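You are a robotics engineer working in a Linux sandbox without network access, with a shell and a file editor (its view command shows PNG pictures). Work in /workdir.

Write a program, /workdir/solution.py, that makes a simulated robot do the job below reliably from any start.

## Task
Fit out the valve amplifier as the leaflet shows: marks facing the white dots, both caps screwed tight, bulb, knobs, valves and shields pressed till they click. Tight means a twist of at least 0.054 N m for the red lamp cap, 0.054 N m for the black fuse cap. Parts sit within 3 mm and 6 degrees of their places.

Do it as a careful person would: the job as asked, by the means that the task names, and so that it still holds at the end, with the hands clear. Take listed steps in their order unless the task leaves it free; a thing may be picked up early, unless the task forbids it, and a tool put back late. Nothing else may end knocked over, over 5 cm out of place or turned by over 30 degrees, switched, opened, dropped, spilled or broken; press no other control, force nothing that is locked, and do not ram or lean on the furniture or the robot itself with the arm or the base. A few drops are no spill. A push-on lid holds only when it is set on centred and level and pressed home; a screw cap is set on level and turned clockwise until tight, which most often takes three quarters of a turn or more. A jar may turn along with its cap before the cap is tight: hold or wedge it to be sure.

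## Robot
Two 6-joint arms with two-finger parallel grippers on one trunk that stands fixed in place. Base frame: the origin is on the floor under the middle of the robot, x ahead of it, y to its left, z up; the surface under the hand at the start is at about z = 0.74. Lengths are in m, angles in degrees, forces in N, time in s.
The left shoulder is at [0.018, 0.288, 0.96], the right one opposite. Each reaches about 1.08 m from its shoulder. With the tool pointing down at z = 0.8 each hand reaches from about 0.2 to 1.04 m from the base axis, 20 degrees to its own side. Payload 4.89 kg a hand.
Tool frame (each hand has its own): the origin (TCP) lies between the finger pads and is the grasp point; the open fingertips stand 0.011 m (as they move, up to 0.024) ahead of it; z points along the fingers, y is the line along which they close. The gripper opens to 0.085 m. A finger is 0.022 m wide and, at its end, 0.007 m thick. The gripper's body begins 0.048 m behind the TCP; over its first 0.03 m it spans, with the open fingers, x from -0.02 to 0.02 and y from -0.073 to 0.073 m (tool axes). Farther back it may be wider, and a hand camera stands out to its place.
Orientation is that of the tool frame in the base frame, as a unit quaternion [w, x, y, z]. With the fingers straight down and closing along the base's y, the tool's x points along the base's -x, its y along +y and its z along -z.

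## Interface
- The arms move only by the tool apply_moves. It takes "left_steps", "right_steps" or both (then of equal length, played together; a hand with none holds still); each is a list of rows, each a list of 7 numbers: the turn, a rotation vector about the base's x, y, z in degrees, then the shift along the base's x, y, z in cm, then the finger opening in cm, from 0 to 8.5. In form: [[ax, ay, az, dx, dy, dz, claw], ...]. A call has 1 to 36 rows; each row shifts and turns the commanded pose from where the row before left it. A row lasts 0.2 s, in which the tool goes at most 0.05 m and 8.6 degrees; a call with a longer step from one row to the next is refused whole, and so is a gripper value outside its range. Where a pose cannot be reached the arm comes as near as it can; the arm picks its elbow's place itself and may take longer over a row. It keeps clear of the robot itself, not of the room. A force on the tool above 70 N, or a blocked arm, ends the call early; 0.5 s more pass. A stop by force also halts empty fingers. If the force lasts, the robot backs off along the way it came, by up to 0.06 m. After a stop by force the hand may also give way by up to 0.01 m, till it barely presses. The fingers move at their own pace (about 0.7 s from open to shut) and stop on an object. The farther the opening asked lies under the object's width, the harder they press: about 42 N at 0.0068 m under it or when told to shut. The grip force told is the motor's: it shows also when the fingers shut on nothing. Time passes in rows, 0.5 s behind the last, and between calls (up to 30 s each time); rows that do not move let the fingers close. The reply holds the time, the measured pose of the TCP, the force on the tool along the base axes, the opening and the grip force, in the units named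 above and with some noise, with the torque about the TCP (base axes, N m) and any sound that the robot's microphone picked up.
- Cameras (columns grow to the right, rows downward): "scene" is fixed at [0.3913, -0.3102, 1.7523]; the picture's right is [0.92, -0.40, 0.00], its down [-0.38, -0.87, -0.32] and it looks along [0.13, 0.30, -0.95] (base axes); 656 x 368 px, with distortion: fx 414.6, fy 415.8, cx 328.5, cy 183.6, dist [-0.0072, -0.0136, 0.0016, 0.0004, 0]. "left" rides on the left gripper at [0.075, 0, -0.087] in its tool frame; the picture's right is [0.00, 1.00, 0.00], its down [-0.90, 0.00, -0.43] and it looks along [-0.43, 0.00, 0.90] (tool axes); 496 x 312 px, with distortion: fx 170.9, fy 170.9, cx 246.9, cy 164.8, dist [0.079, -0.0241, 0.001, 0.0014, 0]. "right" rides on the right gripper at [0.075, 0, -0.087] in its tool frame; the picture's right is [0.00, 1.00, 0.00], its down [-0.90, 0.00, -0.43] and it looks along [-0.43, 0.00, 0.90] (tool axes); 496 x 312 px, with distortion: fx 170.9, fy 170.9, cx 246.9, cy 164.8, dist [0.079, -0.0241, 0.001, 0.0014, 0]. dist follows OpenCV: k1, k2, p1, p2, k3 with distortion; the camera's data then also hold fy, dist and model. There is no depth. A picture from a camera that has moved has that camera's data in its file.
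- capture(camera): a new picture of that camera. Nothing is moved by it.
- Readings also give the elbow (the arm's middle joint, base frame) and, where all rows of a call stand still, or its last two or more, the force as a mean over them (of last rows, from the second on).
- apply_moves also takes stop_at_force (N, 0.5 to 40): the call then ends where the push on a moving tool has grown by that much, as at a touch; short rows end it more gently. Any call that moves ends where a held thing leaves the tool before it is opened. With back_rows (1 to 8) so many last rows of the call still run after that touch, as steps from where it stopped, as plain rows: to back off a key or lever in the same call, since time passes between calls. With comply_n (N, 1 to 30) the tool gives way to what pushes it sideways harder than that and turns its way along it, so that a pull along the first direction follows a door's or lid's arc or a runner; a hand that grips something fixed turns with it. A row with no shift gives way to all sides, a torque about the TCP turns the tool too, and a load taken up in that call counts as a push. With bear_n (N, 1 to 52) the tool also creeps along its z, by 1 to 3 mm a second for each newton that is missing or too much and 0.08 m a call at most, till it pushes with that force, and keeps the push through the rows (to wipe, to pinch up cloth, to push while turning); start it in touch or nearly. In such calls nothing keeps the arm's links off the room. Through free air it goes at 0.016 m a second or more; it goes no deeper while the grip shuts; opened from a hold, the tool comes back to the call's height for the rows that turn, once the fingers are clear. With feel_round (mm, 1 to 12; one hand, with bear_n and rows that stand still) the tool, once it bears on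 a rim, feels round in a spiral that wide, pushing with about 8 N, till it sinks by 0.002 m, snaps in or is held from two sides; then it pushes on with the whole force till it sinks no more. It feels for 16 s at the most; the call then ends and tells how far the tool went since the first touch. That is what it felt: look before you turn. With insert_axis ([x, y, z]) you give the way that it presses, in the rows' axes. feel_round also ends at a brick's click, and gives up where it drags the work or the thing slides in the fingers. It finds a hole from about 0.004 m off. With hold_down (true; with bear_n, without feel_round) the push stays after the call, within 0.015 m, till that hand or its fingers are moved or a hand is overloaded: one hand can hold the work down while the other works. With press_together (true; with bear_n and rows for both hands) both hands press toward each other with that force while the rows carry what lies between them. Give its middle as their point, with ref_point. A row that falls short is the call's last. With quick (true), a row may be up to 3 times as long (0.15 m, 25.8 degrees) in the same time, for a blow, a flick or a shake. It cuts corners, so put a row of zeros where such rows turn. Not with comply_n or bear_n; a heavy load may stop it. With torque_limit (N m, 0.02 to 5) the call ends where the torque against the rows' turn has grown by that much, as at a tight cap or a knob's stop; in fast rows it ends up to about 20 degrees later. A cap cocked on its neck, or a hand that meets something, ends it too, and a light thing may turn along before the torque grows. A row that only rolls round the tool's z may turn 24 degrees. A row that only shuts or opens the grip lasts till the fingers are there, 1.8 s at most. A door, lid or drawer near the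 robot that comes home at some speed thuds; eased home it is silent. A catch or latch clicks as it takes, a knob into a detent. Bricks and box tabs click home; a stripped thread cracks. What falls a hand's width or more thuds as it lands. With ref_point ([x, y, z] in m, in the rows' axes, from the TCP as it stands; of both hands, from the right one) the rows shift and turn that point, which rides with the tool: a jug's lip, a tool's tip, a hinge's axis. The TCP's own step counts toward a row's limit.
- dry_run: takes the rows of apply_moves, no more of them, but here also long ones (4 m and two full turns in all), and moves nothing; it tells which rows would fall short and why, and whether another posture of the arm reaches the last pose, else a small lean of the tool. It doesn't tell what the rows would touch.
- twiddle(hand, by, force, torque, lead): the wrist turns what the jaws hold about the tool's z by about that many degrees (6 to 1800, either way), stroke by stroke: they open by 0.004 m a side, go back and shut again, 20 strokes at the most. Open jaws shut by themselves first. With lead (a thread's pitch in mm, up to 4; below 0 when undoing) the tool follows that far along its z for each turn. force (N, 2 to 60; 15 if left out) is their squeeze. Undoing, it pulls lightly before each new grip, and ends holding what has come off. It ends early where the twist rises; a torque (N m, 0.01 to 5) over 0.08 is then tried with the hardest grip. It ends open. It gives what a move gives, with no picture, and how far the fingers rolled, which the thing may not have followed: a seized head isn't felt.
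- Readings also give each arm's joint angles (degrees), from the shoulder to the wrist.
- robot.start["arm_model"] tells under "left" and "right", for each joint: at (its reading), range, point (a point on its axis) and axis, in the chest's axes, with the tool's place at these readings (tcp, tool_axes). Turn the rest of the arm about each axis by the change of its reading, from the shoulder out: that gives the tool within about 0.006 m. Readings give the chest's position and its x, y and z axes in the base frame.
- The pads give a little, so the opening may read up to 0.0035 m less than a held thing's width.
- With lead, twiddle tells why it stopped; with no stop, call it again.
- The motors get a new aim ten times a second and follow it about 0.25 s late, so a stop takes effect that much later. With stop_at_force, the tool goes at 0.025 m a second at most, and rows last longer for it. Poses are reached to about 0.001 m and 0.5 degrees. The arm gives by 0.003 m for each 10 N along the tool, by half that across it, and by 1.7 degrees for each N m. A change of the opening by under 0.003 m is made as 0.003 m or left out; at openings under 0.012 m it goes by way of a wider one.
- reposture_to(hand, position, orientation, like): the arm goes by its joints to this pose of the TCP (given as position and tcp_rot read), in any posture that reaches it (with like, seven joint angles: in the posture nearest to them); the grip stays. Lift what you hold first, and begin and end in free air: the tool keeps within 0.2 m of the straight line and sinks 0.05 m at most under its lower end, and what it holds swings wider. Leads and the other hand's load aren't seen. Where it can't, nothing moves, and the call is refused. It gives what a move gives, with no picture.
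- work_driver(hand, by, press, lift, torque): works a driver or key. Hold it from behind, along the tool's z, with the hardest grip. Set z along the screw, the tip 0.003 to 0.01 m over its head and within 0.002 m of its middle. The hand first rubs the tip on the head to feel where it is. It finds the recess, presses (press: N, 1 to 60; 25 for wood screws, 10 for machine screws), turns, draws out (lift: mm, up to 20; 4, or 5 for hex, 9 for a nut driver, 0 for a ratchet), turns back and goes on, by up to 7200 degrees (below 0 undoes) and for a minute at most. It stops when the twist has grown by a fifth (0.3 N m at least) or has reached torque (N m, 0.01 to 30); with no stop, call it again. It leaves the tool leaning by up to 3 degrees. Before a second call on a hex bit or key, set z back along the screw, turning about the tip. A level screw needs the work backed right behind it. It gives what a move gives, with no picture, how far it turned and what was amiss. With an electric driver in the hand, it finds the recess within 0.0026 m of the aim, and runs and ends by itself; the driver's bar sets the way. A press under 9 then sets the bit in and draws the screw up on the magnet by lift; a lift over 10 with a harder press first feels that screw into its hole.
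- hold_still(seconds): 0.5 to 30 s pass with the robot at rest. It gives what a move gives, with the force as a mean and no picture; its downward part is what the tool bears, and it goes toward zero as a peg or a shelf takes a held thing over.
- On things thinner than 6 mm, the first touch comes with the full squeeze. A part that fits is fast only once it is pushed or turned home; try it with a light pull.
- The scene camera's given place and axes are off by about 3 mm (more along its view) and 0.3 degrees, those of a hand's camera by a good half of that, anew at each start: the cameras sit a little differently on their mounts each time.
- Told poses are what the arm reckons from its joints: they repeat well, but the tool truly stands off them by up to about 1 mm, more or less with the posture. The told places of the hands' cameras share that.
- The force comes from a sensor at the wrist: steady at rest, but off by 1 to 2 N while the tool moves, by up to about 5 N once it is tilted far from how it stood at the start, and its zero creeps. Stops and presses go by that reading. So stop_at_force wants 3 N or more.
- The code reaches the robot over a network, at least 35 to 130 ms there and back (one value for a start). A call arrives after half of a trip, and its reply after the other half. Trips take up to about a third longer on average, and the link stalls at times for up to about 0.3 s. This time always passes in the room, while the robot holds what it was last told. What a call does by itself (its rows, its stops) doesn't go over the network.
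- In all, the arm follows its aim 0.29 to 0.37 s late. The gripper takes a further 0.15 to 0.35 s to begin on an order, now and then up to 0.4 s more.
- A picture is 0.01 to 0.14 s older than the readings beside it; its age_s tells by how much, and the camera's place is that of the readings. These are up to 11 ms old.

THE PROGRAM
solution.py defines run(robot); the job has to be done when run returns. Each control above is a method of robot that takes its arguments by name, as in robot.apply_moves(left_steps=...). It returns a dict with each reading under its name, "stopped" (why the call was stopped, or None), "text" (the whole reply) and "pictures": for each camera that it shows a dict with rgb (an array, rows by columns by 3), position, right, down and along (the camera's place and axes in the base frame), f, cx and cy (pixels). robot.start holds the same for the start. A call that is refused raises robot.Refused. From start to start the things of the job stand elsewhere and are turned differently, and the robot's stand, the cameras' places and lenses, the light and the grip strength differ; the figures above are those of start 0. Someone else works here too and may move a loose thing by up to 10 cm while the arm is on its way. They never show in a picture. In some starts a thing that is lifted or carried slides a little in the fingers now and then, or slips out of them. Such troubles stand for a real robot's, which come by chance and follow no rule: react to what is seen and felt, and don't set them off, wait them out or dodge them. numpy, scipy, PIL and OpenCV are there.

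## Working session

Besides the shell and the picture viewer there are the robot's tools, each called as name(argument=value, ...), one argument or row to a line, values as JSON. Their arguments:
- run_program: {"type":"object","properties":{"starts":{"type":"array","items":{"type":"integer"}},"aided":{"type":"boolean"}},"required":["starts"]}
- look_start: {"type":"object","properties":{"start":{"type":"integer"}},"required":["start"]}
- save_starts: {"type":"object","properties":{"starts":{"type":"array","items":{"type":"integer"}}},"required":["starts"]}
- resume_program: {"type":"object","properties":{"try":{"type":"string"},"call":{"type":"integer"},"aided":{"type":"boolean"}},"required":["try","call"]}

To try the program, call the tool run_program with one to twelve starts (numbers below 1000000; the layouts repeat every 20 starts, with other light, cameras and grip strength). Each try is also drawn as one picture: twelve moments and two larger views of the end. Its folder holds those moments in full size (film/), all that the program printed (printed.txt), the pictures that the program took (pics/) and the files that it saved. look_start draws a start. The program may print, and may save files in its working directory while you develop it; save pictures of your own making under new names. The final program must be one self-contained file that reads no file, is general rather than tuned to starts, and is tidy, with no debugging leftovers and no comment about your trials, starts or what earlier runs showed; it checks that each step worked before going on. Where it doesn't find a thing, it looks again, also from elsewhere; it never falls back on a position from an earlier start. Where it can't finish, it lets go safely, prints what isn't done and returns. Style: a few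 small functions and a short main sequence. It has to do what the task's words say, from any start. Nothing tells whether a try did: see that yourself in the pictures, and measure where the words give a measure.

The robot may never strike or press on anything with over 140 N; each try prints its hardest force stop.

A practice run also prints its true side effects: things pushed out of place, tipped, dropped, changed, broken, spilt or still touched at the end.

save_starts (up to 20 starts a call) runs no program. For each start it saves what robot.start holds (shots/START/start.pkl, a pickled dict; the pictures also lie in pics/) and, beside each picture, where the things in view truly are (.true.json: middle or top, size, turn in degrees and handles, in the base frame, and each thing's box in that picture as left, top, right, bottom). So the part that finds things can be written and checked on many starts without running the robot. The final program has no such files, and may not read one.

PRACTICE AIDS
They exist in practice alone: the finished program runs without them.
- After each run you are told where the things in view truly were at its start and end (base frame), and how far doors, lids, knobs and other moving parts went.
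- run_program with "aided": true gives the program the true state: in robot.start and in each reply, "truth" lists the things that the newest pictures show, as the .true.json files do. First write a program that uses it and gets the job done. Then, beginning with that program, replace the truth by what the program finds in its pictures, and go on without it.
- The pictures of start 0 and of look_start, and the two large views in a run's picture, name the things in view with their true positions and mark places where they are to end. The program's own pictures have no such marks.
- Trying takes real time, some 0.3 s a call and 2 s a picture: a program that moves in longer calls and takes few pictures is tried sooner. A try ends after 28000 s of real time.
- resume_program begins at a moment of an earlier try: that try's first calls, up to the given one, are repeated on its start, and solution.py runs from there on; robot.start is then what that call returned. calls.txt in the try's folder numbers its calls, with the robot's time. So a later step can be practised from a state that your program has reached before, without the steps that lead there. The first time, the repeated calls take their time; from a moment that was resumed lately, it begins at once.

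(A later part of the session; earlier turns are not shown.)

View /workdir/runs/062_start701/film.png

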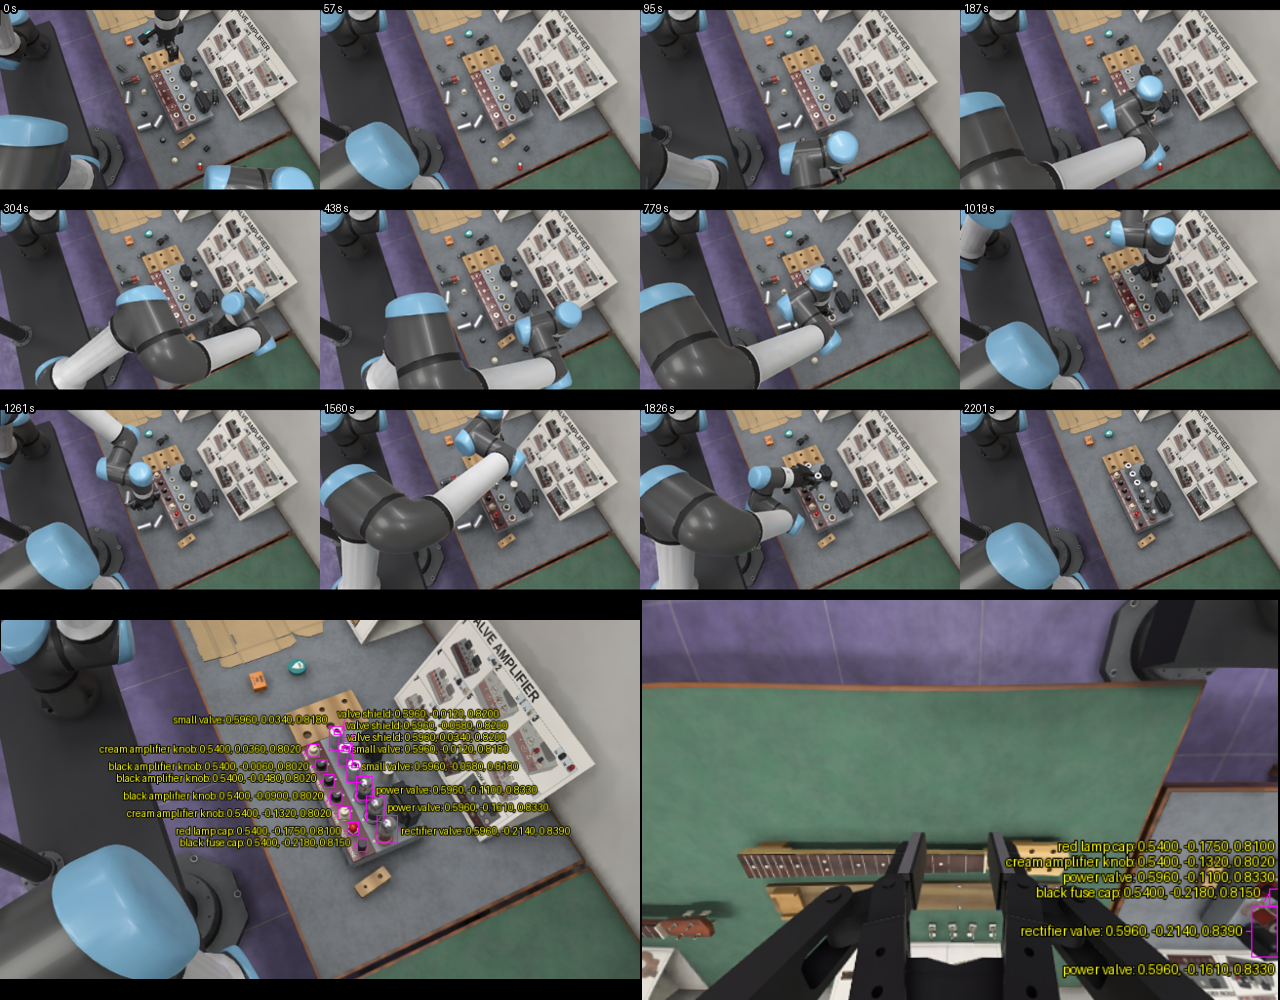

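```bash
cd /workdir && cat > tq_exp.py <<'EOF'
import numpy as np
def run(robot):
    r=robot.hold_still(seconds=1)
    side=min(('left','right'),key=lambda s:r[s+'_position'][2]); key=side+'_steps'
    def state(tag):
        h=robot.hold_still(seconds=1.5); c=robot.capture(camera=side)
        caps=[(t['name'],t['yaw'],round(t['centre'][2],4)) for t in c['truth'] if 'cap' in t['name'] and t['centre'][2]>.8]
        print(tag,'tz',h[side+'_wrist_torque'][2],'w',h[side+'_gripper_width'],caps)
    state('open')
    robot.apply_moves(**{key:[[0,0,0,0,0,0,1.2]]*3}); state('shut')
    for i in range(7):
        robot.apply_moves(**{key:[[0,0,-1,0,0,0,1.2]]*2}); state(2*i+2)
        if abs(robot.hold_still(seconds=1)[side+'_wrist_torque'][2])>.12: break
    robot.apply_moves(**{key:[[0,0,0,0,0,0,3.0]]*3}); state('open')
EOF
cp tq_exp.py solution.py
```

```text
(no output)
```

resume_program(
  try="062_start701",
  call=311,
  aided=true,
)

```text
start 701: the program ran to its end; ended at 868 s after 17 calls; force stops 0; side effects: none; picture: runs/063_start701/film.png
truly, at the start (base frame, m): mains fuse middle [0.519, -0.29, 0.761], turned -78.0 degrees; small valve middle [0.529, 0.201, 0.75], turned 105.0 degrees; valve shield middle [0.379, 0.001, 0.755], turned 168.0 degrees; small valve middle [0.737, -0.005, 0.75], turned -5.0 degrees; valve shield middle [0.397, -0.154, 0.755], turned 98.0 degrees; small valve middle [0.405, 0.163, 0.75], turned 117.0 degrees; valve shield middle [0.462, -0.159, 0.755], turned 140.0 degrees; power valve middle [0.658, 0.234, 0.756], turned 22.0 degrees; power valve middle [0.752, -0.154, 0.756], turned -9.0 degrees; rectifier valve middle [0.419, 0.082, 0.756], turned -4.0 degrees; cream amplifier knob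 middle [0.459, -0.338, 0.749], turned 126.0 degrees; black amplifier knob middle [0.761, 0.071, 0.749], turned -133.0 degrees; black amplifier knob middle [0.42, -0.096, 0.749], turned 69.0 degrees; black amplifier knob middle [0.448, -0.239, 0.749], turned -114.0 degrees; cream amplifier knob middle [0.462, 0.007, 0.749], turned 5.0 degrees; pilot bulb middle [0.728, -0.115, 0.745], turned -112.0 degrees
truly, at the end (base frame, m): mains fuse middle [0.54, -0.218, 0.806], turned -100.0 degrees; small valve middle [0.529, 0.201, 0.75], turned 105.0 degrees; valve shield middle [0.379, 0.001, 0.755], turned 168.0 degrees; small valve middle [0.737, -0.005, 0.75], turned -5.0 degrees; valve shield middle [0.397, -0.154, 0.755], turned 98.0 degrees; small valve middle [0.405, 0.163, 0.75], turned 117.0 degrees; valve shield middle [0.462, -0.159, 0.755], turned 140.0 degrees; power valve middle [0.658, 0.234, 0.756], turned 22.0 degrees; power valve middle [0.752, -0.154, 0.756], turned -9.0 degrees; rectifier valve middle [0.419, 0.082, 0.756], turned -4.0 degrees; cream amplifier knob middle [0.459, -0.338, 0.749], turned 126.0 degrees; black amplifier knob middle [0.761, 0.071, 0.749], turned -133.0 degrees; black amplifier knob middle [0.42, -0.096, 0.749], turned 69.0 degrees; black amplifier knob middle [0.448, -0.239, 0.749], turned -114.0 degrees; cream amplifier knob middle [0.462, 0.007, 0.749], turned 5.0 degrees; red lamp cap middle [0.54, -0.175, 0.81], turned 71.0 degrees
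open tz 0.0 w 0.0293 []
shut tz 0.01 w 0.0191 []
2 tz 0.08 w 0.0191 []
4 tz 0.28 w 0.0191 []
open tz 0.0 w 0.0304 []
```

```bash
cd /workdir && cp sol_v5.py solution.py
```

```text
(no output)
```

```bash
cd /workdir && cmp solution.py sol_v5.py
```

```text
(no output)
```

run_program(
  starts=[712,713,714,715,716,717,718,719,722,724],
)

```text
start 712: the program ran to its end; ended at 2109 s after 889 calls; force stops 0; side effects: none; picture: runs/064_start712/film.png
truly, at the start (base frame, m): mains fuse middle [0.572, -0.2, 0.761], turned -93.0 degrees; small valve middle [0.672, 0.43, 0.75], turned -150.0 degrees; valve shield middle [0.443, 0.031, 0.755], turned 88.0 degrees; small valve middle [0.725, 0.215, 0.75], turned -154.0 degrees; valve shield middle [0.771, -0.202, 0.755], turned -165.0 degrees; small valve middle [0.415, 0.257, 0.75], turned 44.0 degrees; valve shield middle [0.466, -0.099, 0.755], turned -175.0 degrees; power valve middle [0.708, 0.307, 0.756], turned 124.0 degrees; power valve middle [0.596, 0.465, 0.756], turned 1.0 degrees; rectifier valve middle [0.463, 0.379, 0.756], turned 29.0 degrees; cream amplifier knob middle [0.396, -0.067, 0.749], turned -170.0 degrees; black amplifier knob middle [0.448, 0.089, 0.749], turned 9.0 degrees; black amplifier knob middle [0.375, -0.238, 0.749], turned -175.0 degrees; black amplifier knob middle [0.414, -0.145, 0.749], turned -27.0 degrees; cream amplifier knob middle [0.523, 0.398, 0.749], turned 33.0 degrees; pilot bulb middle [0.636, -0.128, 0.745], turned -37.0 degrees
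truly, at the end (base frame, m): small valve middle [0.596, 0.092, 0.818], turned -145.0 degrees; valve shield middle [0.596, 0.184, 0.82], turned 178.0 degrees; small valve middle [0.596, 0.138, 0.818], turned 166.0 degrees; valve shield middle [0.596, 0.092, 0.82], turned -165.0 degrees; small valve middle [0.596, 0.184, 0.818], turned 178.0 degrees; valve shield middle [0.596, 0.138, 0.82], turned 165.0 degrees; power valve middle [0.596, 0.04, 0.832], turned -89.0 degrees; power valve middle [0.596, -0.011, 0.833], turned -90.0 degrees; rectifier valve middle [0.596, -0.064, 0.839], turned -88.0 degrees; cream amplifier knob middle [0.54, 0.186, 0.802], turned -89.0 degrees; black amplifier knob middle [0.54, 0.102, 0.802], turned -90.0 degrees; black amplifier knob middle [0.54, 0.144, 0.802], turned -90.0 degrees; black amplifier knob middle [0.54, 0.06, 0.802], turned -90.0 degrees; cream amplifier knob middle [0.54, 0.018, 0.802], turned -90.0 degrees; red lamp cap middle [0.54, -0.025, 0.81], turned 93.0 degrees; black fuse cap middle [0.54, -0.068, 0.815], turned 98.0 degrees
Trouble: the shield is the wrong way round
Trouble: the shield is the wrong way round
The amplifier is fitted out.

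start 713: the program ran to its end; ended at 2034 s after 859 calls; force stops 0; side effects: none; picture: runs/064_start713/film.png
truly, at the start (base frame, m): small valve middle [0.606, 0.382, 0.75], turned -152.0 degrees; valve shield middle [0.736, -0.192, 0.755], turned -119.0 degrees; small valve middle [0.66, 0.407, 0.75], turned 15.0 degrees; valve shield middle [0.926, -0.24, 0.755], turned 152.0 degrees; small valve middle [0.539, 0.196, 0.75], turned 4.0 degrees; valve shield middle [0.657, -0.23, 0.755], turned 98.0 degrees; power valve middle [0.76, 0.271, 0.756], turned 138.0 degrees; power valve middle [0.516, 0.291, 0.756], turned 156.0 degrees; rectifier valve middle [0.474, -0.022, 0.756], turned 17.0 degrees; cream amplifier knob middle [0.488, 0.04, 0.749], turned 25.0 degrees; black amplifier knob middle [0.822, 0.188, 0.749], turned 11.0 degrees; black amplifier knob middle [0.561, -0.046, 0.749], turned -168.0 degrees; black amplifier knob middle [0.562, -0.185, 0.749], turned -149.0 degrees; cream amplifier knob middle [0.837, 0.061, 0.749], turned -17.0 degrees; pilot bulb middle [0.836, -0.054, 0.745], turned -168.0 degrees; red lamp cap middle [0.548, -0.13, 0.75], turned -62.0 degrees
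truly, at the end (base frame, m): small valve middle [0.696, 0.184, 0.818], turned 179.0 degrees; valve shield middle [0.696, 0.184, 0.82], turned 167.0 degrees; small valve middle [0.696, 0.138, 0.818], turned 178.0 degrees; valve shield middle [0.696, 0.092, 0.82], turned 165.0 degrees; small valve middle [0.696, 0.092, 0.818], turned 165.0 degrees; valve shield middle [0.696, 0.138, 0.82], turned 166.0 degrees; power valve middle [0.697, 0.04, 0.833], turned -90.0 degrees; power valve middle [0.696, -0.011, 0.833], turned -91.0 degrees; rectifier valve middle [0.697, -0.064, 0.839], turned -90.0 degrees; cream amplifier knob middle [0.64, 0.018, 0.802], turned -89.0 degrees; black amplifier knob middle [0.64, 0.102, 0.802], turned -90.0 degrees; black amplifier knob middle [0.64, 0.144, 0.802], turned -90.0 degrees; black amplifier knob middle [0.64, 0.06, 0.802], turned -90.0 degrees; cream amplifier knob middle [0.64, 0.186, 0.802], turned -90.0 degrees; red lamp cap middle [0.64, -0.025, 0.81], turned 94.0 degrees; black fuse cap middle [0.64, -0.068, 0.815], turned 91.0 degrees
Trouble: the shield is the wrong way round
Trouble: the shield is the wrong way round
Trouble: the shield is the wrong way round
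The amplifier is fitted out.

start 714: the program ran to its end; ended at 2155 s after 837 calls; force stops 0; side effects: none; picture: runs/064_start714/film.png
truly, at the start (base frame, m): mains fuse middle [0.703, -0.225, 0.761], turned -105.0 degrees; small valve middle [0.75, 0.27, 0.75], turned 41.0 degrees; valve shield middle [0.544, -0.229, 0.755], turned 151.0 degrees; small valve middle [0.724, 0.332, 0.75], turned -78.0 degrees; valve shield middle [0.783, 0.025, 0.755], turned -168.0 degrees; small valve middle [0.456, 0.243, 0.75], turned 176.0 degrees; valve shield middle [0.796, -0.308, 0.755], turned 84.0 degrees; power valve middle [0.492, 0.122, 0.756], turned -102.0 degrees; power valve middle [0.683, 0.34, 0.756], turned -8.0 degrees; rectifier valve middle [0.779, 0.18, 0.756], turned 136.0 degrees; cream amplifier knob middle [0.626, -0.182, 0.749], turned -129.0 degrees; black amplifier knob middle [0.444, 0.16, 0.749], turned -163.0 degrees; black amplifier knob middle [0.448, -0.3, 0.749], turned -62.0 degrees; black amplifier knob middle [0.527, 0.336, 0.749], turned 167.0 degrees; cream amplifier knob middle [0.451, -0.165, 0.749], turned 77.0 degrees; pilot bulb middle [0.434, -0.214, 0.745], turned 156.0 degrees
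truly, at the end (base frame, m): small valve middle [0.646, 0.134, 0.818], turned -179.0 degrees; valve shield middle [0.646, 0.134, 0.821], turned 165.0 degrees; small valve middle [0.646, 0.042, 0.818], turned 147.0 degrees; valve shield middle [0.646, 0.042, 0.82], turned 164.0 degrees; small valve middle [0.646, 0.088, 0.818], turned -168.0 degrees; valve shield middle [0.646, 0.088, 0.82], turned 167.0 degrees; power valve middle [0.646, -0.061, 0.833], turned -89.0 degrees; power valve middle [0.646, -0.01, 0.832], turned -90.0 degrees; rectifier valve middle [0.646, -0.114, 0.839], turned -90.0 degrees; cream amplifier knob middle [0.59, 0.136, 0.802], turned -91.0 degrees; black amplifier knob middle [0.59, 0.052, 0.802], turned -90.0 degrees; black amplifier knob middle [0.59, 0.01, 0.802], turned -90.0 degrees; black amplifier knob middle [0.59, 0.094, 0.802], turned -90.0 degrees; cream amplifier knob middle [0.59, -0.032, 0.802], turned -89.0 degrees; red lamp cap middle [0.59, -0.075, 0.81], turned 94.0 degrees; black fuse cap middle [0.59, -0.118, 0.815], turned 97.0 degrees
Trouble: the fuse cap is the wrong way round
Trouble: the shield is the wrong way round
Trouble: the shield is the wrong way round
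The amplifier is fitted out.

start 715: the program ran to its end; ended at 1793 s after 766 calls; force stops 0; side effects: none; picture: runs/064_start715/film.png
truly, at the start (base frame, m): mains fuse middle [0.678, -0.168, 0.761], turned -96.0 degrees; small valve middle [0.444, 0.29, 0.75], turned -135.0 degrees; valve shield middle [0.657, -0.107, 0.755], turned -71.0 degrees; small valve middle [0.541, 0.414, 0.75], turned -179.0 degrees; valve shield middle [0.412, 0.005, 0.755], turned 73.0 degrees; small valve middle [0.692, 0.436, 0.75], turned -171.0 degrees; valve shield middle [0.559, -0.108, 0.755], turned -42.0 degrees; power valve middle [0.62, 0.424, 0.755], turned -129.0 degrees; power valve middle [0.424, 0.353, 0.756], turned 122.0 degrees; rectifier valve middle [0.714, 0.312, 0.756], turned 31.0 degrees; cream amplifier knob middle [0.45, -0.144, 0.749], turned -101.0 degrees; black amplifier knob middle [0.433, 0.182, 0.749], turned 48.0 degrees; black amplifier knob middle [0.466, 0.125, 0.749], turned -123.0 degrees; black amplifier knob middle [0.442, 0.456, 0.749], turned -116.0 degrees; cream amplifier knob middle [0.408, -0.071, 0.749], turned 13.0 degrees; pilot bulb middle [0.821, -0.195, 0.745], turned -63.0 degrees
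truly, at the end (base frame, m): small valve middle [0.596, 0.142, 0.818], turned 156.0 degrees; valve shield middle [0.596, 0.188, 0.82], turned 167.0 degrees; small valve middle [0.596, 0.188, 0.818], turned 125.0 degrees; valve shield middle [0.596, 0.234, 0.819], turned 177.0 degrees; small valve middle [0.596, 0.234, 0.818], turned -125.0 degrees; valve shield middle [0.596, 0.142, 0.82], turned 179.0 degrees; power valve middle [0.597, 0.09, 0.833], turned -89.0 degrees; power valve middle [0.597, 0.039, 0.833], turned -90.0 degrees; rectifier valve middle [0.596, -0.014, 0.839], turned -90.0 degrees; cream amplifier knob middle [0.54, 0.236, 0.802], turned -90.0 degrees; black amplifier knob middle [0.54, 0.194, 0.802], turned -90.0 degrees; black amplifier knob middle [0.54, 0.152, 0.802], turned -90.0 degrees; black amplifier knob middle [0.54, 0.11, 0.802], turned -90.0 degrees; cream amplifier knob middle [0.54, 0.068, 0.802], turned -90.0 degrees; red lamp cap middle [0.54, 0.025, 0.81], turned 91.0 degrees; black fuse cap middle [0.54, -0.018, 0.815], turned 91.0 degrees
The amplifier is fitted out.

start 716: the program ran to its end; ended at 2010 s after 944 calls; force stops 0; side effects: none; picture: runs/064_start716/film.png
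truly, at the start (base frame, m): mains fuse middle [0.636, -0.391, 0.761], turned -62.0 degrees; small valve middle [0.42, 0.16, 0.75], turned 112.0 degrees; valve shield middle [0.529, -0.305, 0.755], turned -104.0 degrees; small valve middle [0.396, 0.061, 0.75], turned -85.0 degrees; valve shield middle [0.448, -0.143, 0.755], turned -96.0 degrees; small valve middle [0.453, 0.21, 0.75], turned -135.0 degrees; valve shield middle [0.746, -0.116, 0.755], turned -135.0 degrees; power valve middle [0.674, 0.231, 0.756], turned -109.0 degrees; power valve middle [0.716, 0.177, 0.756], turned 63.0 degrees; rectifier valve middle [0.724, -0.038, 0.756], turned 84.0 degrees; cream amplifier knob middle [0.674, -0.302, 0.749], turned 102.0 degrees; black amplifier knob middle [0.399, -0.066, 0.749], turned -92.0 degrees; black amplifier knob middle [0.461, -0.2, 0.749], turned -168.0 degrees; black amplifier knob middle [0.446, -0.01, 0.749], turned -115.0 degrees; cream amplifier knob middle [0.384, -0.29, 0.749], turned 164.0 degrees; pilot bulb middle [0.456, -0.268, 0.745], turned -171.0 degrees
truly, at the end (base frame, m): small valve middle [0.596, -0.058, 0.818], turned -168.0 degrees; valve shield middle [0.596, -0.058, 0.82], turned -163.0 degrees; small valve middle [0.596, 0.034, 0.818], turned -176.0 degrees; valve shield middle [0.596, 0.034, 0.82], turned 165.0 degrees; small valve middle [0.596, -0.012, 0.818], turned -169.0 degrees; valve shield middle [0.596, -0.012, 0.82], turned -166.0 degrees; power valve middle [0.596, -0.161, 0.833], turned -91.0 degrees; power valve middle [0.595, -0.11, 0.833], turned -90.0 degrees; rectifier valve middle [0.596, -0.214, 0.839], turned -88.0 degrees; cream amplifier knob middle [0.54, -0.132, 0.802], turned -90.0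 degrees; black amplifier knob middle [0.54, -0.006, 0.802], turned -89.0 degrees; black amplifier knob middle [0.54, -0.09, 0.802], turned -88.0 degrees; black amplifier knob middle [0.54, -0.048, 0.802], turned -90.0 degrees; cream amplifier knob middle [0.54, 0.036, 0.802], turned -90.0 degrees; red lamp cap middle [0.54, -0.175, 0.81], turned 87.0 degrees; black fuse cap middle [0.54, -0.218, 0.815], turned 73.0 degrees
Trouble: the shield is the wrong way round
Trouble: the shield is the wrong way round
Trouble: the shield is the wrong way round
The amplifier is fitted out.

start 717: the program ran to its end; ended at 2417 s after 1001 calls; force stops 0; side effects: none; picture: runs/064_start717/film.png
truly, at the start (base frame, m): mains fuse middle [0.629, -0.145, 0.761], turned -85.0 degrees; small valve middle [0.764, 0.316, 0.75], turned -37.0 degrees; valve shield middle [0.436, -0.057, 0.755], turned 60.0 degrees; small valve middle [0.719, 0.126, 0.75], turned 91.0 degrees; valve shield middle [0.38, -0.221, 0.755], turned -147.0 degrees; small valve middle [0.555, 0.366, 0.751], turned 83.0 degrees; valve shield middle [0.535, -0.201, 0.755], turned 127.0 degrees; power valve middle [0.696, 0.364, 0.755], turned 104.0 degrees; power valve middle [0.747, 0.403, 0.756], turned -172.0 degrees; rectifier valve middle [0.44, 0.268, 0.756], turned 43.0 degrees; cream amplifier knob middle [0.737, -0.059, 0.749], turned -113.0 degrees; black amplifier knob middle [0.442, 0.114, 0.749], turned 29.0 degrees; black amplifier knob middle [0.376, -0.143, 0.749], turned 73.0 degrees; black amplifier knob middle [0.447, 0.328, 0.749], turned 30.0 degrees; cream amplifier knob middle [0.424, -0.146, 0.749], turned 2.0 degrees; pilot bulb middle [0.512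, -0.117, 0.745], turned -87.0 degrees
truly, at the end (base frame, m): small valve middle [0.596, 0.138, 0.818], turned 179.0 degrees; valve shield middle [0.596, 0.138, 0.819], turned 177.0 degrees; small valve middle [0.596, 0.092, 0.818], turned 148.0 degrees; valve shield middle [0.596, 0.092, 0.82], turned -143.0 degrees; small valve middle [0.596, 0.184, 0.818], turned 125.0 degrees; valve shield middle [0.596, 0.184, 0.82], turned 165.0 degrees; power valve middle [0.596, 0.04, 0.833], turned -89.0 degrees; power valve middle [0.596, -0.011, 0.833], turned -89.0 degrees; rectifier valve middle [0.597, -0.064, 0.839], turned -90.0 degrees; cream amplifier knob middle [0.54, 0.186, 0.802], turned -89.0 degrees; black amplifier knob middle [0.54, 0.102, 0.802], turned -88.0 degrees; black amplifier knob middle [0.54, 0.06, 0.802], turned -90.0 degrees; black amplifier knob middle [0.54, 0.144, 0.802], turned -90.0 degrees; cream amplifier knob middle [0.54, 0.018, 0.802], turned -90.0 degrees; red lamp cap middle [0.54, -0.025, 0.81], turned 73.0 degrees; black fuse cap middle [0.54, -0.068, 0.815], turned 77.0 degrees
Trouble: the arm was stopped on its way: stopped in row 20 (right hand): the held thing left the tool; the commanded pose is now the measured one
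Trouble: the fingers did not find the small valve
Trouble: the shield is the wrong way round
Trouble: the shield is the wrong way round
Trouble: the fingers met something over the power valve
The amplifier is fitted out.

start 718: the program ran to its end; ended at 2154 s after 934 calls; force stops 0; side effects: none; picture: runs/064_start718/film.png
truly, at the start (base frame, m): mains fuse middle [0.623, -0.084, 0.761], turned -110.0 degrees; small valve middle [0.394, 0.317, 0.75], turned 73.0 degrees; valve shield middle [0.795, -0.143, 0.755], turned 102.0 degrees; small valve middle [0.448, 0.38, 0.75], turned 87.0 degrees; valve shield middle [0.739, -0.079, 0.755], turned 0.0 degrees; small valve middle [0.694, 0.405, 0.75], turned -165.0 degrees; valve shield middle [0.526, -0.138, 0.755], turned -100.0 degrees; power valve middle [0.431, 0.142, 0.755], turned -162.0 degrees; power valve middle [0.763, 0.336, 0.756], turned -164.0 degrees; rectifier valve middle [0.63, 0.437, 0.756], turned 11.0 degrees; cream amplifier knob middle [0.45, 0.3, 0.749], turned -133.0 degrees; black amplifier knob middle [0.415, 0.033, 0.749], turned 125.0 degrees; black amplifier knob middle [0.465, 0.024, 0.749], turned -16.0 degrees; black amplifier knob middle [0.472, -0.076, 0.749], turned -18.0 degrees; cream amplifier knob middle [0.436, -0.141, 0.749], turned -92.0 degrees; pilot bulb middle [0.436, -0.191, 0.745], turned -178.0 degrees
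truly, at the end (base frame, m): small valve middle [0.596, 0.234, 0.818], turned -179.0 degrees; valve shield middle [0.596, 0.188, 0.82], turned 165.0 degrees; small valve middle [0.596, 0.188, 0.818], turned -177.0 degrees; valve shield middle [0.596, 0.142, 0.82], turned 172.0 degrees; small valve middle [0.596, 0.142, 0.818], turned 169.0 degrees; valve shield middle [0.596, 0.234, 0.82], turned -165.0 degrees; power valve middle [0.596, 0.039, 0.833], turned -89.0 degrees; power valve middle [0.596, 0.09, 0.832], turned -90.0 degrees; rectifier valve middle [0.596, -0.014, 0.839], turned -88.0 degrees; cream amplifier knob middle [0.54, 0.236, 0.802], turned -90.0 degrees; black amplifier knob middle [0.54, 0.194, 0.802], turned -90.0 degrees; black amplifier knob middle [0.54, 0.152, 0.802], turned -90.0 degrees; black amplifier knob middle [0.54, 0.11, 0.802], turned -89.0 degrees; cream amplifier knob middle [0.54, 0.068, 0.802], turned -90.0 degrees; red lamp cap middle [0.54, 0.025, 0.81], turned 93.0 degrees; black fuse cap middle [0.54, -0.018, 0.815], turned 93.0 degrees
Trouble: the fuse cap is the wrong way round
Trouble: the shield is the wrong way round
Trouble: the shield is the wrong way round
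The amplifier is fitted out.

start 719: the program ran to its end; ended at 2010 s after 867 calls; force stops 0; side effects: none; picture: runs/064_start719/film.png
truly, at the start (base frame, m): mains fuse middle [0.669, -0.26, 0.761], turned -65.0 degrees; small valve middle [0.683, 0.292, 0.75], turned 115.0 degrees; valve shield middle [0.509, -0.164, 0.755], turned 113.0 degrees; small valve middle [0.768, 0.189, 0.75], turned 106.0 degrees; valve shield middle [0.542, -0.334, 0.755], turned 129.0 degrees; small valve middle [0.755, 0.25, 0.75], turned 6.0 degrees; valve shield middle [0.467, -0.328, 0.755], turned 39.0 degrees; power valve middle [0.481, 0.269, 0.756], turned 21.0 degrees; power valve middle [0.791, 0.127, 0.756], turned -74.0 degrees; rectifier valve middle [0.437, -0.033, 0.756], turned 150.0 degrees; cream amplifier knob middle [0.497, 0.081, 0.749], turned 111.0 degrees; black amplifier knob middle [0.527, -0.048, 0.749], turned -98.0 degrees; black amplifier knob middle [0.789, 0.038, 0.749], turned 117.0 degrees; black amplifier knob middle [0.446, 0.052, 0.749], turned 169.0 degrees; cream amplifier knob middle [0.584, -0.263, 0.749], turned -152.0 degrees; pilot bulb middle [0.609, -0.334, 0.745], turned -102.0 degrees
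truly, at the end (base frame, m): small valve middle [0.646, 0.084, 0.818], turned 173.0 degrees; valve shield middle [0.646, -0.008, 0.82], turned 169.0 degrees; small valve middle [0.646, -0.008, 0.818], turned 146.0 degrees; valve shield middle [0.646, 0.038, 0.82], turned 164.0 degrees; small valve middle [0.646, 0.038, 0.818], turned 167.0 degrees; valve shield middle [0.646, 0.084, 0.82], turned -169.0 degrees; power valve middle [0.646, -0.111, 0.833], turned -89.0 degrees; power valve middle [0.646, -0.06, 0.832], turned -89.0 degrees; rectifier valve middle [0.646, -0.164, 0.839], turned -90.0 degrees; cream amplifier knob middle [0.59, 0.086, 0.802], turned -89.0 degrees; black amplifier knob middle [0.59, -0.04, 0.802], turned -90.0 degrees; black amplifier knob middle [0.59, 0.002, 0.802], turned -89.0 degrees; black amplifier knob middle [0.59, 0.044, 0.802], turned -90.0 degrees; cream amplifier knob middle [0.59, -0.082, 0.802], turned -90.0 degrees; red lamp cap middle [0.59, -0.125, 0.81], turned 94.0 degrees; black fuse cap middle [0.59, -0.168, 0.815], turned 108.0 degrees
Trouble: the fingers did not find the bulb
Trouble: the shield is the wrong way round
Trouble: the shield is the wrong way round
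The amplifier is fitted out.

start 722: the program ran to its end; ended at 1832 s after 826 calls; force stops 0; side effects: none; picture: runs/064_start722/film.png
truly, at the start (base frame, m): mains fuse middle [0.498, -0.223, 0.761], turned -95.0 degrees; small valve middle [0.587, 0.267, 0.75], turned -25.0 degrees; valve shield middle [0.625, -0.244, 0.755], turned -65.0 degrees; small valve middle [0.705, 0.194, 0.75], turned -82.0 degrees; valve shield middle [0.411, -0.229, 0.755], turned 8.0 degrees; small valve middle [0.539, 0.124, 0.75], turned -174.0 degrees; valve shield middle [0.701, -0.254, 0.755], turned -148.0 degrees; power valve middle [0.414, 0.232, 0.756], turned 114.0 degrees; power valve middle [0.381, 0.032, 0.756], turned 131.0 degrees; rectifier valve middle [0.386, -0.128, 0.756], turned -78.0 degrees; cream amplifier knob middle [0.455, -0.095, 0.749], turned 162.0 degrees; black amplifier knob middle [0.448, -0.151, 0.749], turned 153.0 degrees; black amplifier knob middle [0.544, -0.315, 0.749], turned -165.0 degrees; black amplifier knob middle [0.463, -0.005, 0.749], turned 141.0 degrees; cream amplifier knob middle [0.731, -0.156, 0.749], turned 35.0 degrees; pilot bulb middle [0.398, -0.348, 0.745], turned -69.0 degrees
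truly, at the end (base frame, m): small valve middle [0.596, 0.038, 0.818], turned -167.0 degrees; valve shield middle [0.596, 0.038, 0.82], turned -164.0 degrees; small valve middle [0.595, 0.084, 0.818], turned -176.0 degrees; valve shield middle [0.596, 0.084, 0.82], turned -178.0 degrees; small valve middle [0.596, -0.008, 0.818], turned -122.0 degrees; valve shield middle [0.596, -0.008, 0.82], turned 165.0 degrees; power valve middle [0.596, -0.111, 0.833], turned -90.0 degrees; power valve middle [0.596, -0.06, 0.833], turned -89.0 degrees; rectifier valve middle [0.597, -0.164, 0.839], turned -89.0 degrees; cream amplifier knob middle [0.54, -0.082, 0.802], turned -91.0 degrees; black amplifier knob middle [0.54, -0.04, 0.802], turned -90.0 degrees; black amplifier knob middle [0.54, 0.044, 0.802], turned -90.0 degrees; black amplifier knob middle [0.54, 0.002, 0.802], turned -89.0 degrees; cream amplifier knob middle [0.54, 0.086, 0.802], turned -90.0 degrees; red lamp cap middle [0.54, -0.125, 0.81], turned 91.0 degrees; black fuse cap middle [0.54, -0.168, 0.815], turned 88.0 degrees
Trouble: the shield is the wrong way round
The amplifier is fitted out.

start 724: the program ran to its end; ended at 2174 s after 923 calls; force stops 0; side effects: none; picture: runs/064_start724/film.png
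truly, at the start (base frame, m): mains fuse middle [0.841, -0.315, 0.761], turned -65.0 degrees; small valve middle [0.756, 0.329, 0.75], turned 173.0 degrees; valve shield middle [0.556, -0.059, 0.755], turned -101.0 degrees; small valve middle [0.721, 0.349, 0.75], turned -116.0 degrees; valve shield middle [0.61, -0.239, 0.755], turned 155.0 degrees; small valve middle [0.79, 0.266, 0.75], turned 108.0 degrees; valve shield middle [0.83, -0.054, 0.755], turned -86.0 degrees; power valve middle [0.472, 0.016, 0.755], turned -59.0 degrees; power valve middle [0.525, 0.267, 0.756], turned -107.0 degrees; rectifier valve middle [0.504, 0.17, 0.756], turned -84.0 degrees; cream amplifier knob middle [0.508, -0.275, 0.749], turned 157.0 degrees; black amplifier knob middle [0.556, 0.028, 0.749], turned -29.0 degrees; black amplifier knob middle [0.849, 0.061, 0.749], turned -177.0 degrees; black amplifier knob middle [0.491, -0.18, 0.749], turned 137.0 degrees; cream amplifier knob middle [0.768, -0.261, 0.749], turned -123.0 degrees; pilot bulb middle [0.605, -0.334, 0.745], turned -38.0 degrees
truly, at the end (base frame, m): small valve middle [0.696, 0.038, 0.818], turned -168.0 degrees; valve shield middle [0.696, 0.084, 0.82], turned -106.0 degrees; small valve middle [0.696, -0.008, 0.818], turned -177.0 degrees; valve shield middle [0.696, -0.008, 0.82], turned -174.0 degrees; small valve middle [0.696, 0.084, 0.818], turned 170.0 degrees; valve shield middle [0.696, 0.038, 0.82], turned 167.0 degrees; power valve middle [0.697, -0.111, 0.833], turned -91.0 degrees; power valve middle [0.696, -0.06, 0.833], turned -89.0 degrees; rectifier valve middle [0.696, -0.164, 0.839], turned -89.0 degrees; cream amplifier knob middle [0.64, -0.082, 0.802], turned -90.0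 degrees; black amplifier knob middle [0.64, 0.002, 0.802], turned -90.0 degrees; black amplifier knob middle [0.64, 0.044, 0.802], turned -91.0 degrees; black amplifier knob middle [0.64, -0.04, 0.802], turned -90.0 degrees; cream amplifier knob middle [0.64, 0.086, 0.802], turned -90.0 degrees; red lamp cap middle [0.64, -0.125, 0.81], turned 91.0 degrees; black fuse cap middle [0.64, -0.168, 0.815], turned 92.0 degrees
Trouble: the fuse cap is the wrong way round
Trouble: the arm was stopped on its way: stopped in row 13 (right hand): the held thing left the tool; the commanded pose is now the measured one
Trouble: the shield is the wrong way round
Trouble: the shield is the wrong way round
Trouble: the shield is the wrong way round
Trouble: the rectifier has left the fingers
The amplifier is fitted out.
```

```bash
cd /workdir; grep -n twiddle runs/064_start719/calls.txt; cp tq_exp.py solution.py
```

```text
172:172 419.0 s twiddle
173:173 441.4 s twiddle
174:174 453.3 s twiddle
198:198 495.9 s twiddle
252:252 676.7 s twiddle
253:253 699.0 s twiddle
254:254 711.8 s twiddle
267:267 744.5 s twiddle
```

View /workdir/runs/064_start717/film.png

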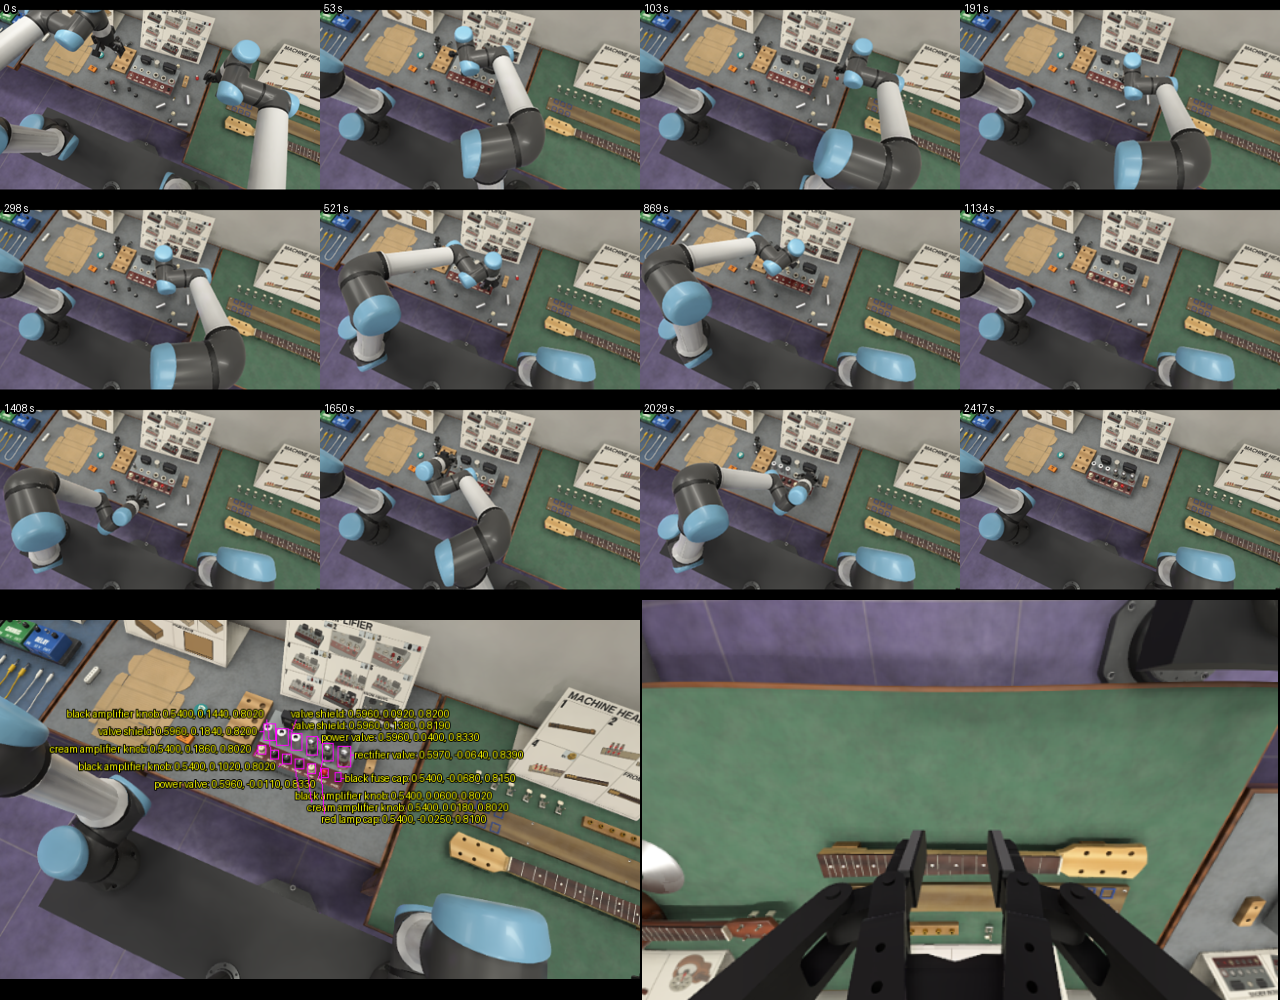

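resume_program(
  try="064_start719",
  call=198,
  aided=true,
)

```text
start 719: the program ran to its end; ended at 513 s after 13 calls; force stops 0; side effects: none; picture: runs/065_start719/film.png
truly, at the start (base frame, m): mains fuse middle [0.669, -0.26, 0.761], turned -65.0 degrees; small valve middle [0.683, 0.292, 0.75], turned 115.0 degrees; valve shield middle [0.509, -0.164, 0.755], turned 113.0 degrees; small valve middle [0.768, 0.189, 0.75], turned 106.0 degrees; valve shield middle [0.542, -0.334, 0.755], turned 129.0 degrees; small valve middle [0.755, 0.25, 0.75], turned 6.0 degrees; valve shield middle [0.467, -0.328, 0.755], turned 39.0 degrees; power valve middle [0.481, 0.269, 0.756], turned 21.0 degrees; power valve middle [0.791, 0.127, 0.756], turned -74.0 degrees; rectifier valve middle [0.437, -0.033, 0.756], turned 150.0 degrees; cream amplifier knob middle [0.497, 0.081, 0.749], turned 111.0 degrees; black amplifier knob middle [0.527, -0.048, 0.749], turned -98.0 degrees; black amplifier knob middle [0.789, 0.038, 0.749], turned 117.0 degrees; black amplifier knob middle [0.446, 0.052, 0.749], turned 169.0 degrees; cream amplifier knob middle [0.584, -0.263, 0.749], turned -152.0 degrees; pilot bulb middle [0.609, -0.334, 0.745], turned -102.0 degrees
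truly, at the end (base frame, m): mains fuse middle [0.59, -0.168, 0.806], turned -87.0 degrees; small valve middle [0.683, 0.292, 0.75], turned 115.0 degrees; valve shield middle [0.509, -0.164, 0.755], turned 113.0 degrees; small valve middle [0.768, 0.189, 0.75], turned 106.0 degrees; valve shield middle [0.542, -0.334, 0.755], turned 129.0 degrees; small valve middle [0.755, 0.25, 0.75], turned 6.0 degrees; valve shield middle [0.467, -0.328, 0.755], turned 39.0 degrees; power valve middle [0.481, 0.269, 0.756], turned 21.0 degrees; power valve middle [0.791, 0.127, 0.756], turned -74.0 degrees; rectifier valve middle [0.437, -0.033, 0.756], turned 150.0 degrees; cream amplifier knob middle [0.497, 0.081, 0.749], turned 111.0 degrees; black amplifier knob middle [0.527, -0.048, 0.749], turned -98.0 degrees; black amplifier knob middle [0.789, 0.038, 0.749], turned 117.0 degrees; black amplifier knob middle [0.446, 0.052, 0.749], turned 169.0 degrees; cream amplifier knob middle [0.584, -0.263, 0.749], turned -152.0 degrees; pilot bulb middle [0.59, -0.125, 0.804], turned -144.0 degrees
open tz 0.06 w 0.0296 []
shut tz 0.06 w 0.019 []
2 tz 0.16 w 0.019 []
open tz 0.06 w 0.0303 []
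```

```bash
cd /workdir && cp sol_v5.py solution.py && cmp solution.py runs/064_start724/solution.py && echo same-as-tested; grep -nE "open\(|pickle|import dev|truth|np\.load|sleep|#" solution.py | cut -c1-130; python3 - <<'EOF'
import ast,re
src=open('/workdir/solution.py').read(); t=ast.parse(src)
names=[n.name for n in ast.walk(t) if isinstance(n,(ast.FunctionDef,ast.ClassDef))]+[x.id for n in t.body if isinstance(n,ast.Assign) for g in n.targets for x in ast.walk(g) if isinstance(x,ast.Name)]+[a.asname or a.name for n in t.body if isinstance(n,(ast.Import,ast.ImportFrom)) for a in n.names]
print('unused:',[n for n in set(names) if len(re.findall(r'\b'+n+r'\b',src))<2])
EOF
grep -c "left the tool\|left the fingers" runs/06[24]_start*/printed.txt | grep -v ":0"; grep -c "did not find" runs/06[24]_start*/printed.txt | grep -v ":0"
```

```text
same-as-tested
29:# ---------------------------------------------------------------- geometry
109:# ---------------------------------------------------------------- pictures
152:# ---------------------------------------------------------------- arms
285:# ---------------------------------------------------------------- the parts
287:# Tones against the mat: brightness in the middle and at the edge, redness, blueness, and glints.
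302:# Brightness of the upper end of a standing valve or fuse and of both ends of a shield, at shares of their
303:# radius (of 8 mm for the fuse).
348:# What shows of a part that is upside down, as a ring: its radius and half its width in mm, and its tone.
489:# ---------------------------------------------------------------- maps of the bench
658:# ---------------------------------------------------------------- the bench
809:# ---------------------------------------------------------------- finding the amplifier
913:# ---------------------------------------------------------------- finding the parts
1053:# ---------------------------------------------------------------- picking up
1341:# ---------------------------------------------------------------- fitting
1553:# ---------------------------------------------------------------- the job
unused: []
runs/062_start708/printed.txt:1
runs/064_start717/printed.txt:1
runs/064_start724/printed.txt:2
runs/062_start701/printed.txt:1
runs/062_start703/printed.txt:1
runs/062_start704/printed.txt:1
runs/062_start709/printed.txt:1
runs/064_start717/printed.txt:1
runs/064_start719/printed.txt:1
```

```bash
cd /workdir; cmp solution.py sol_v5.py && python3 -c "import solution; print(solution.run)"
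```

```text
<function run at 0x7f3f99b0c540>
```

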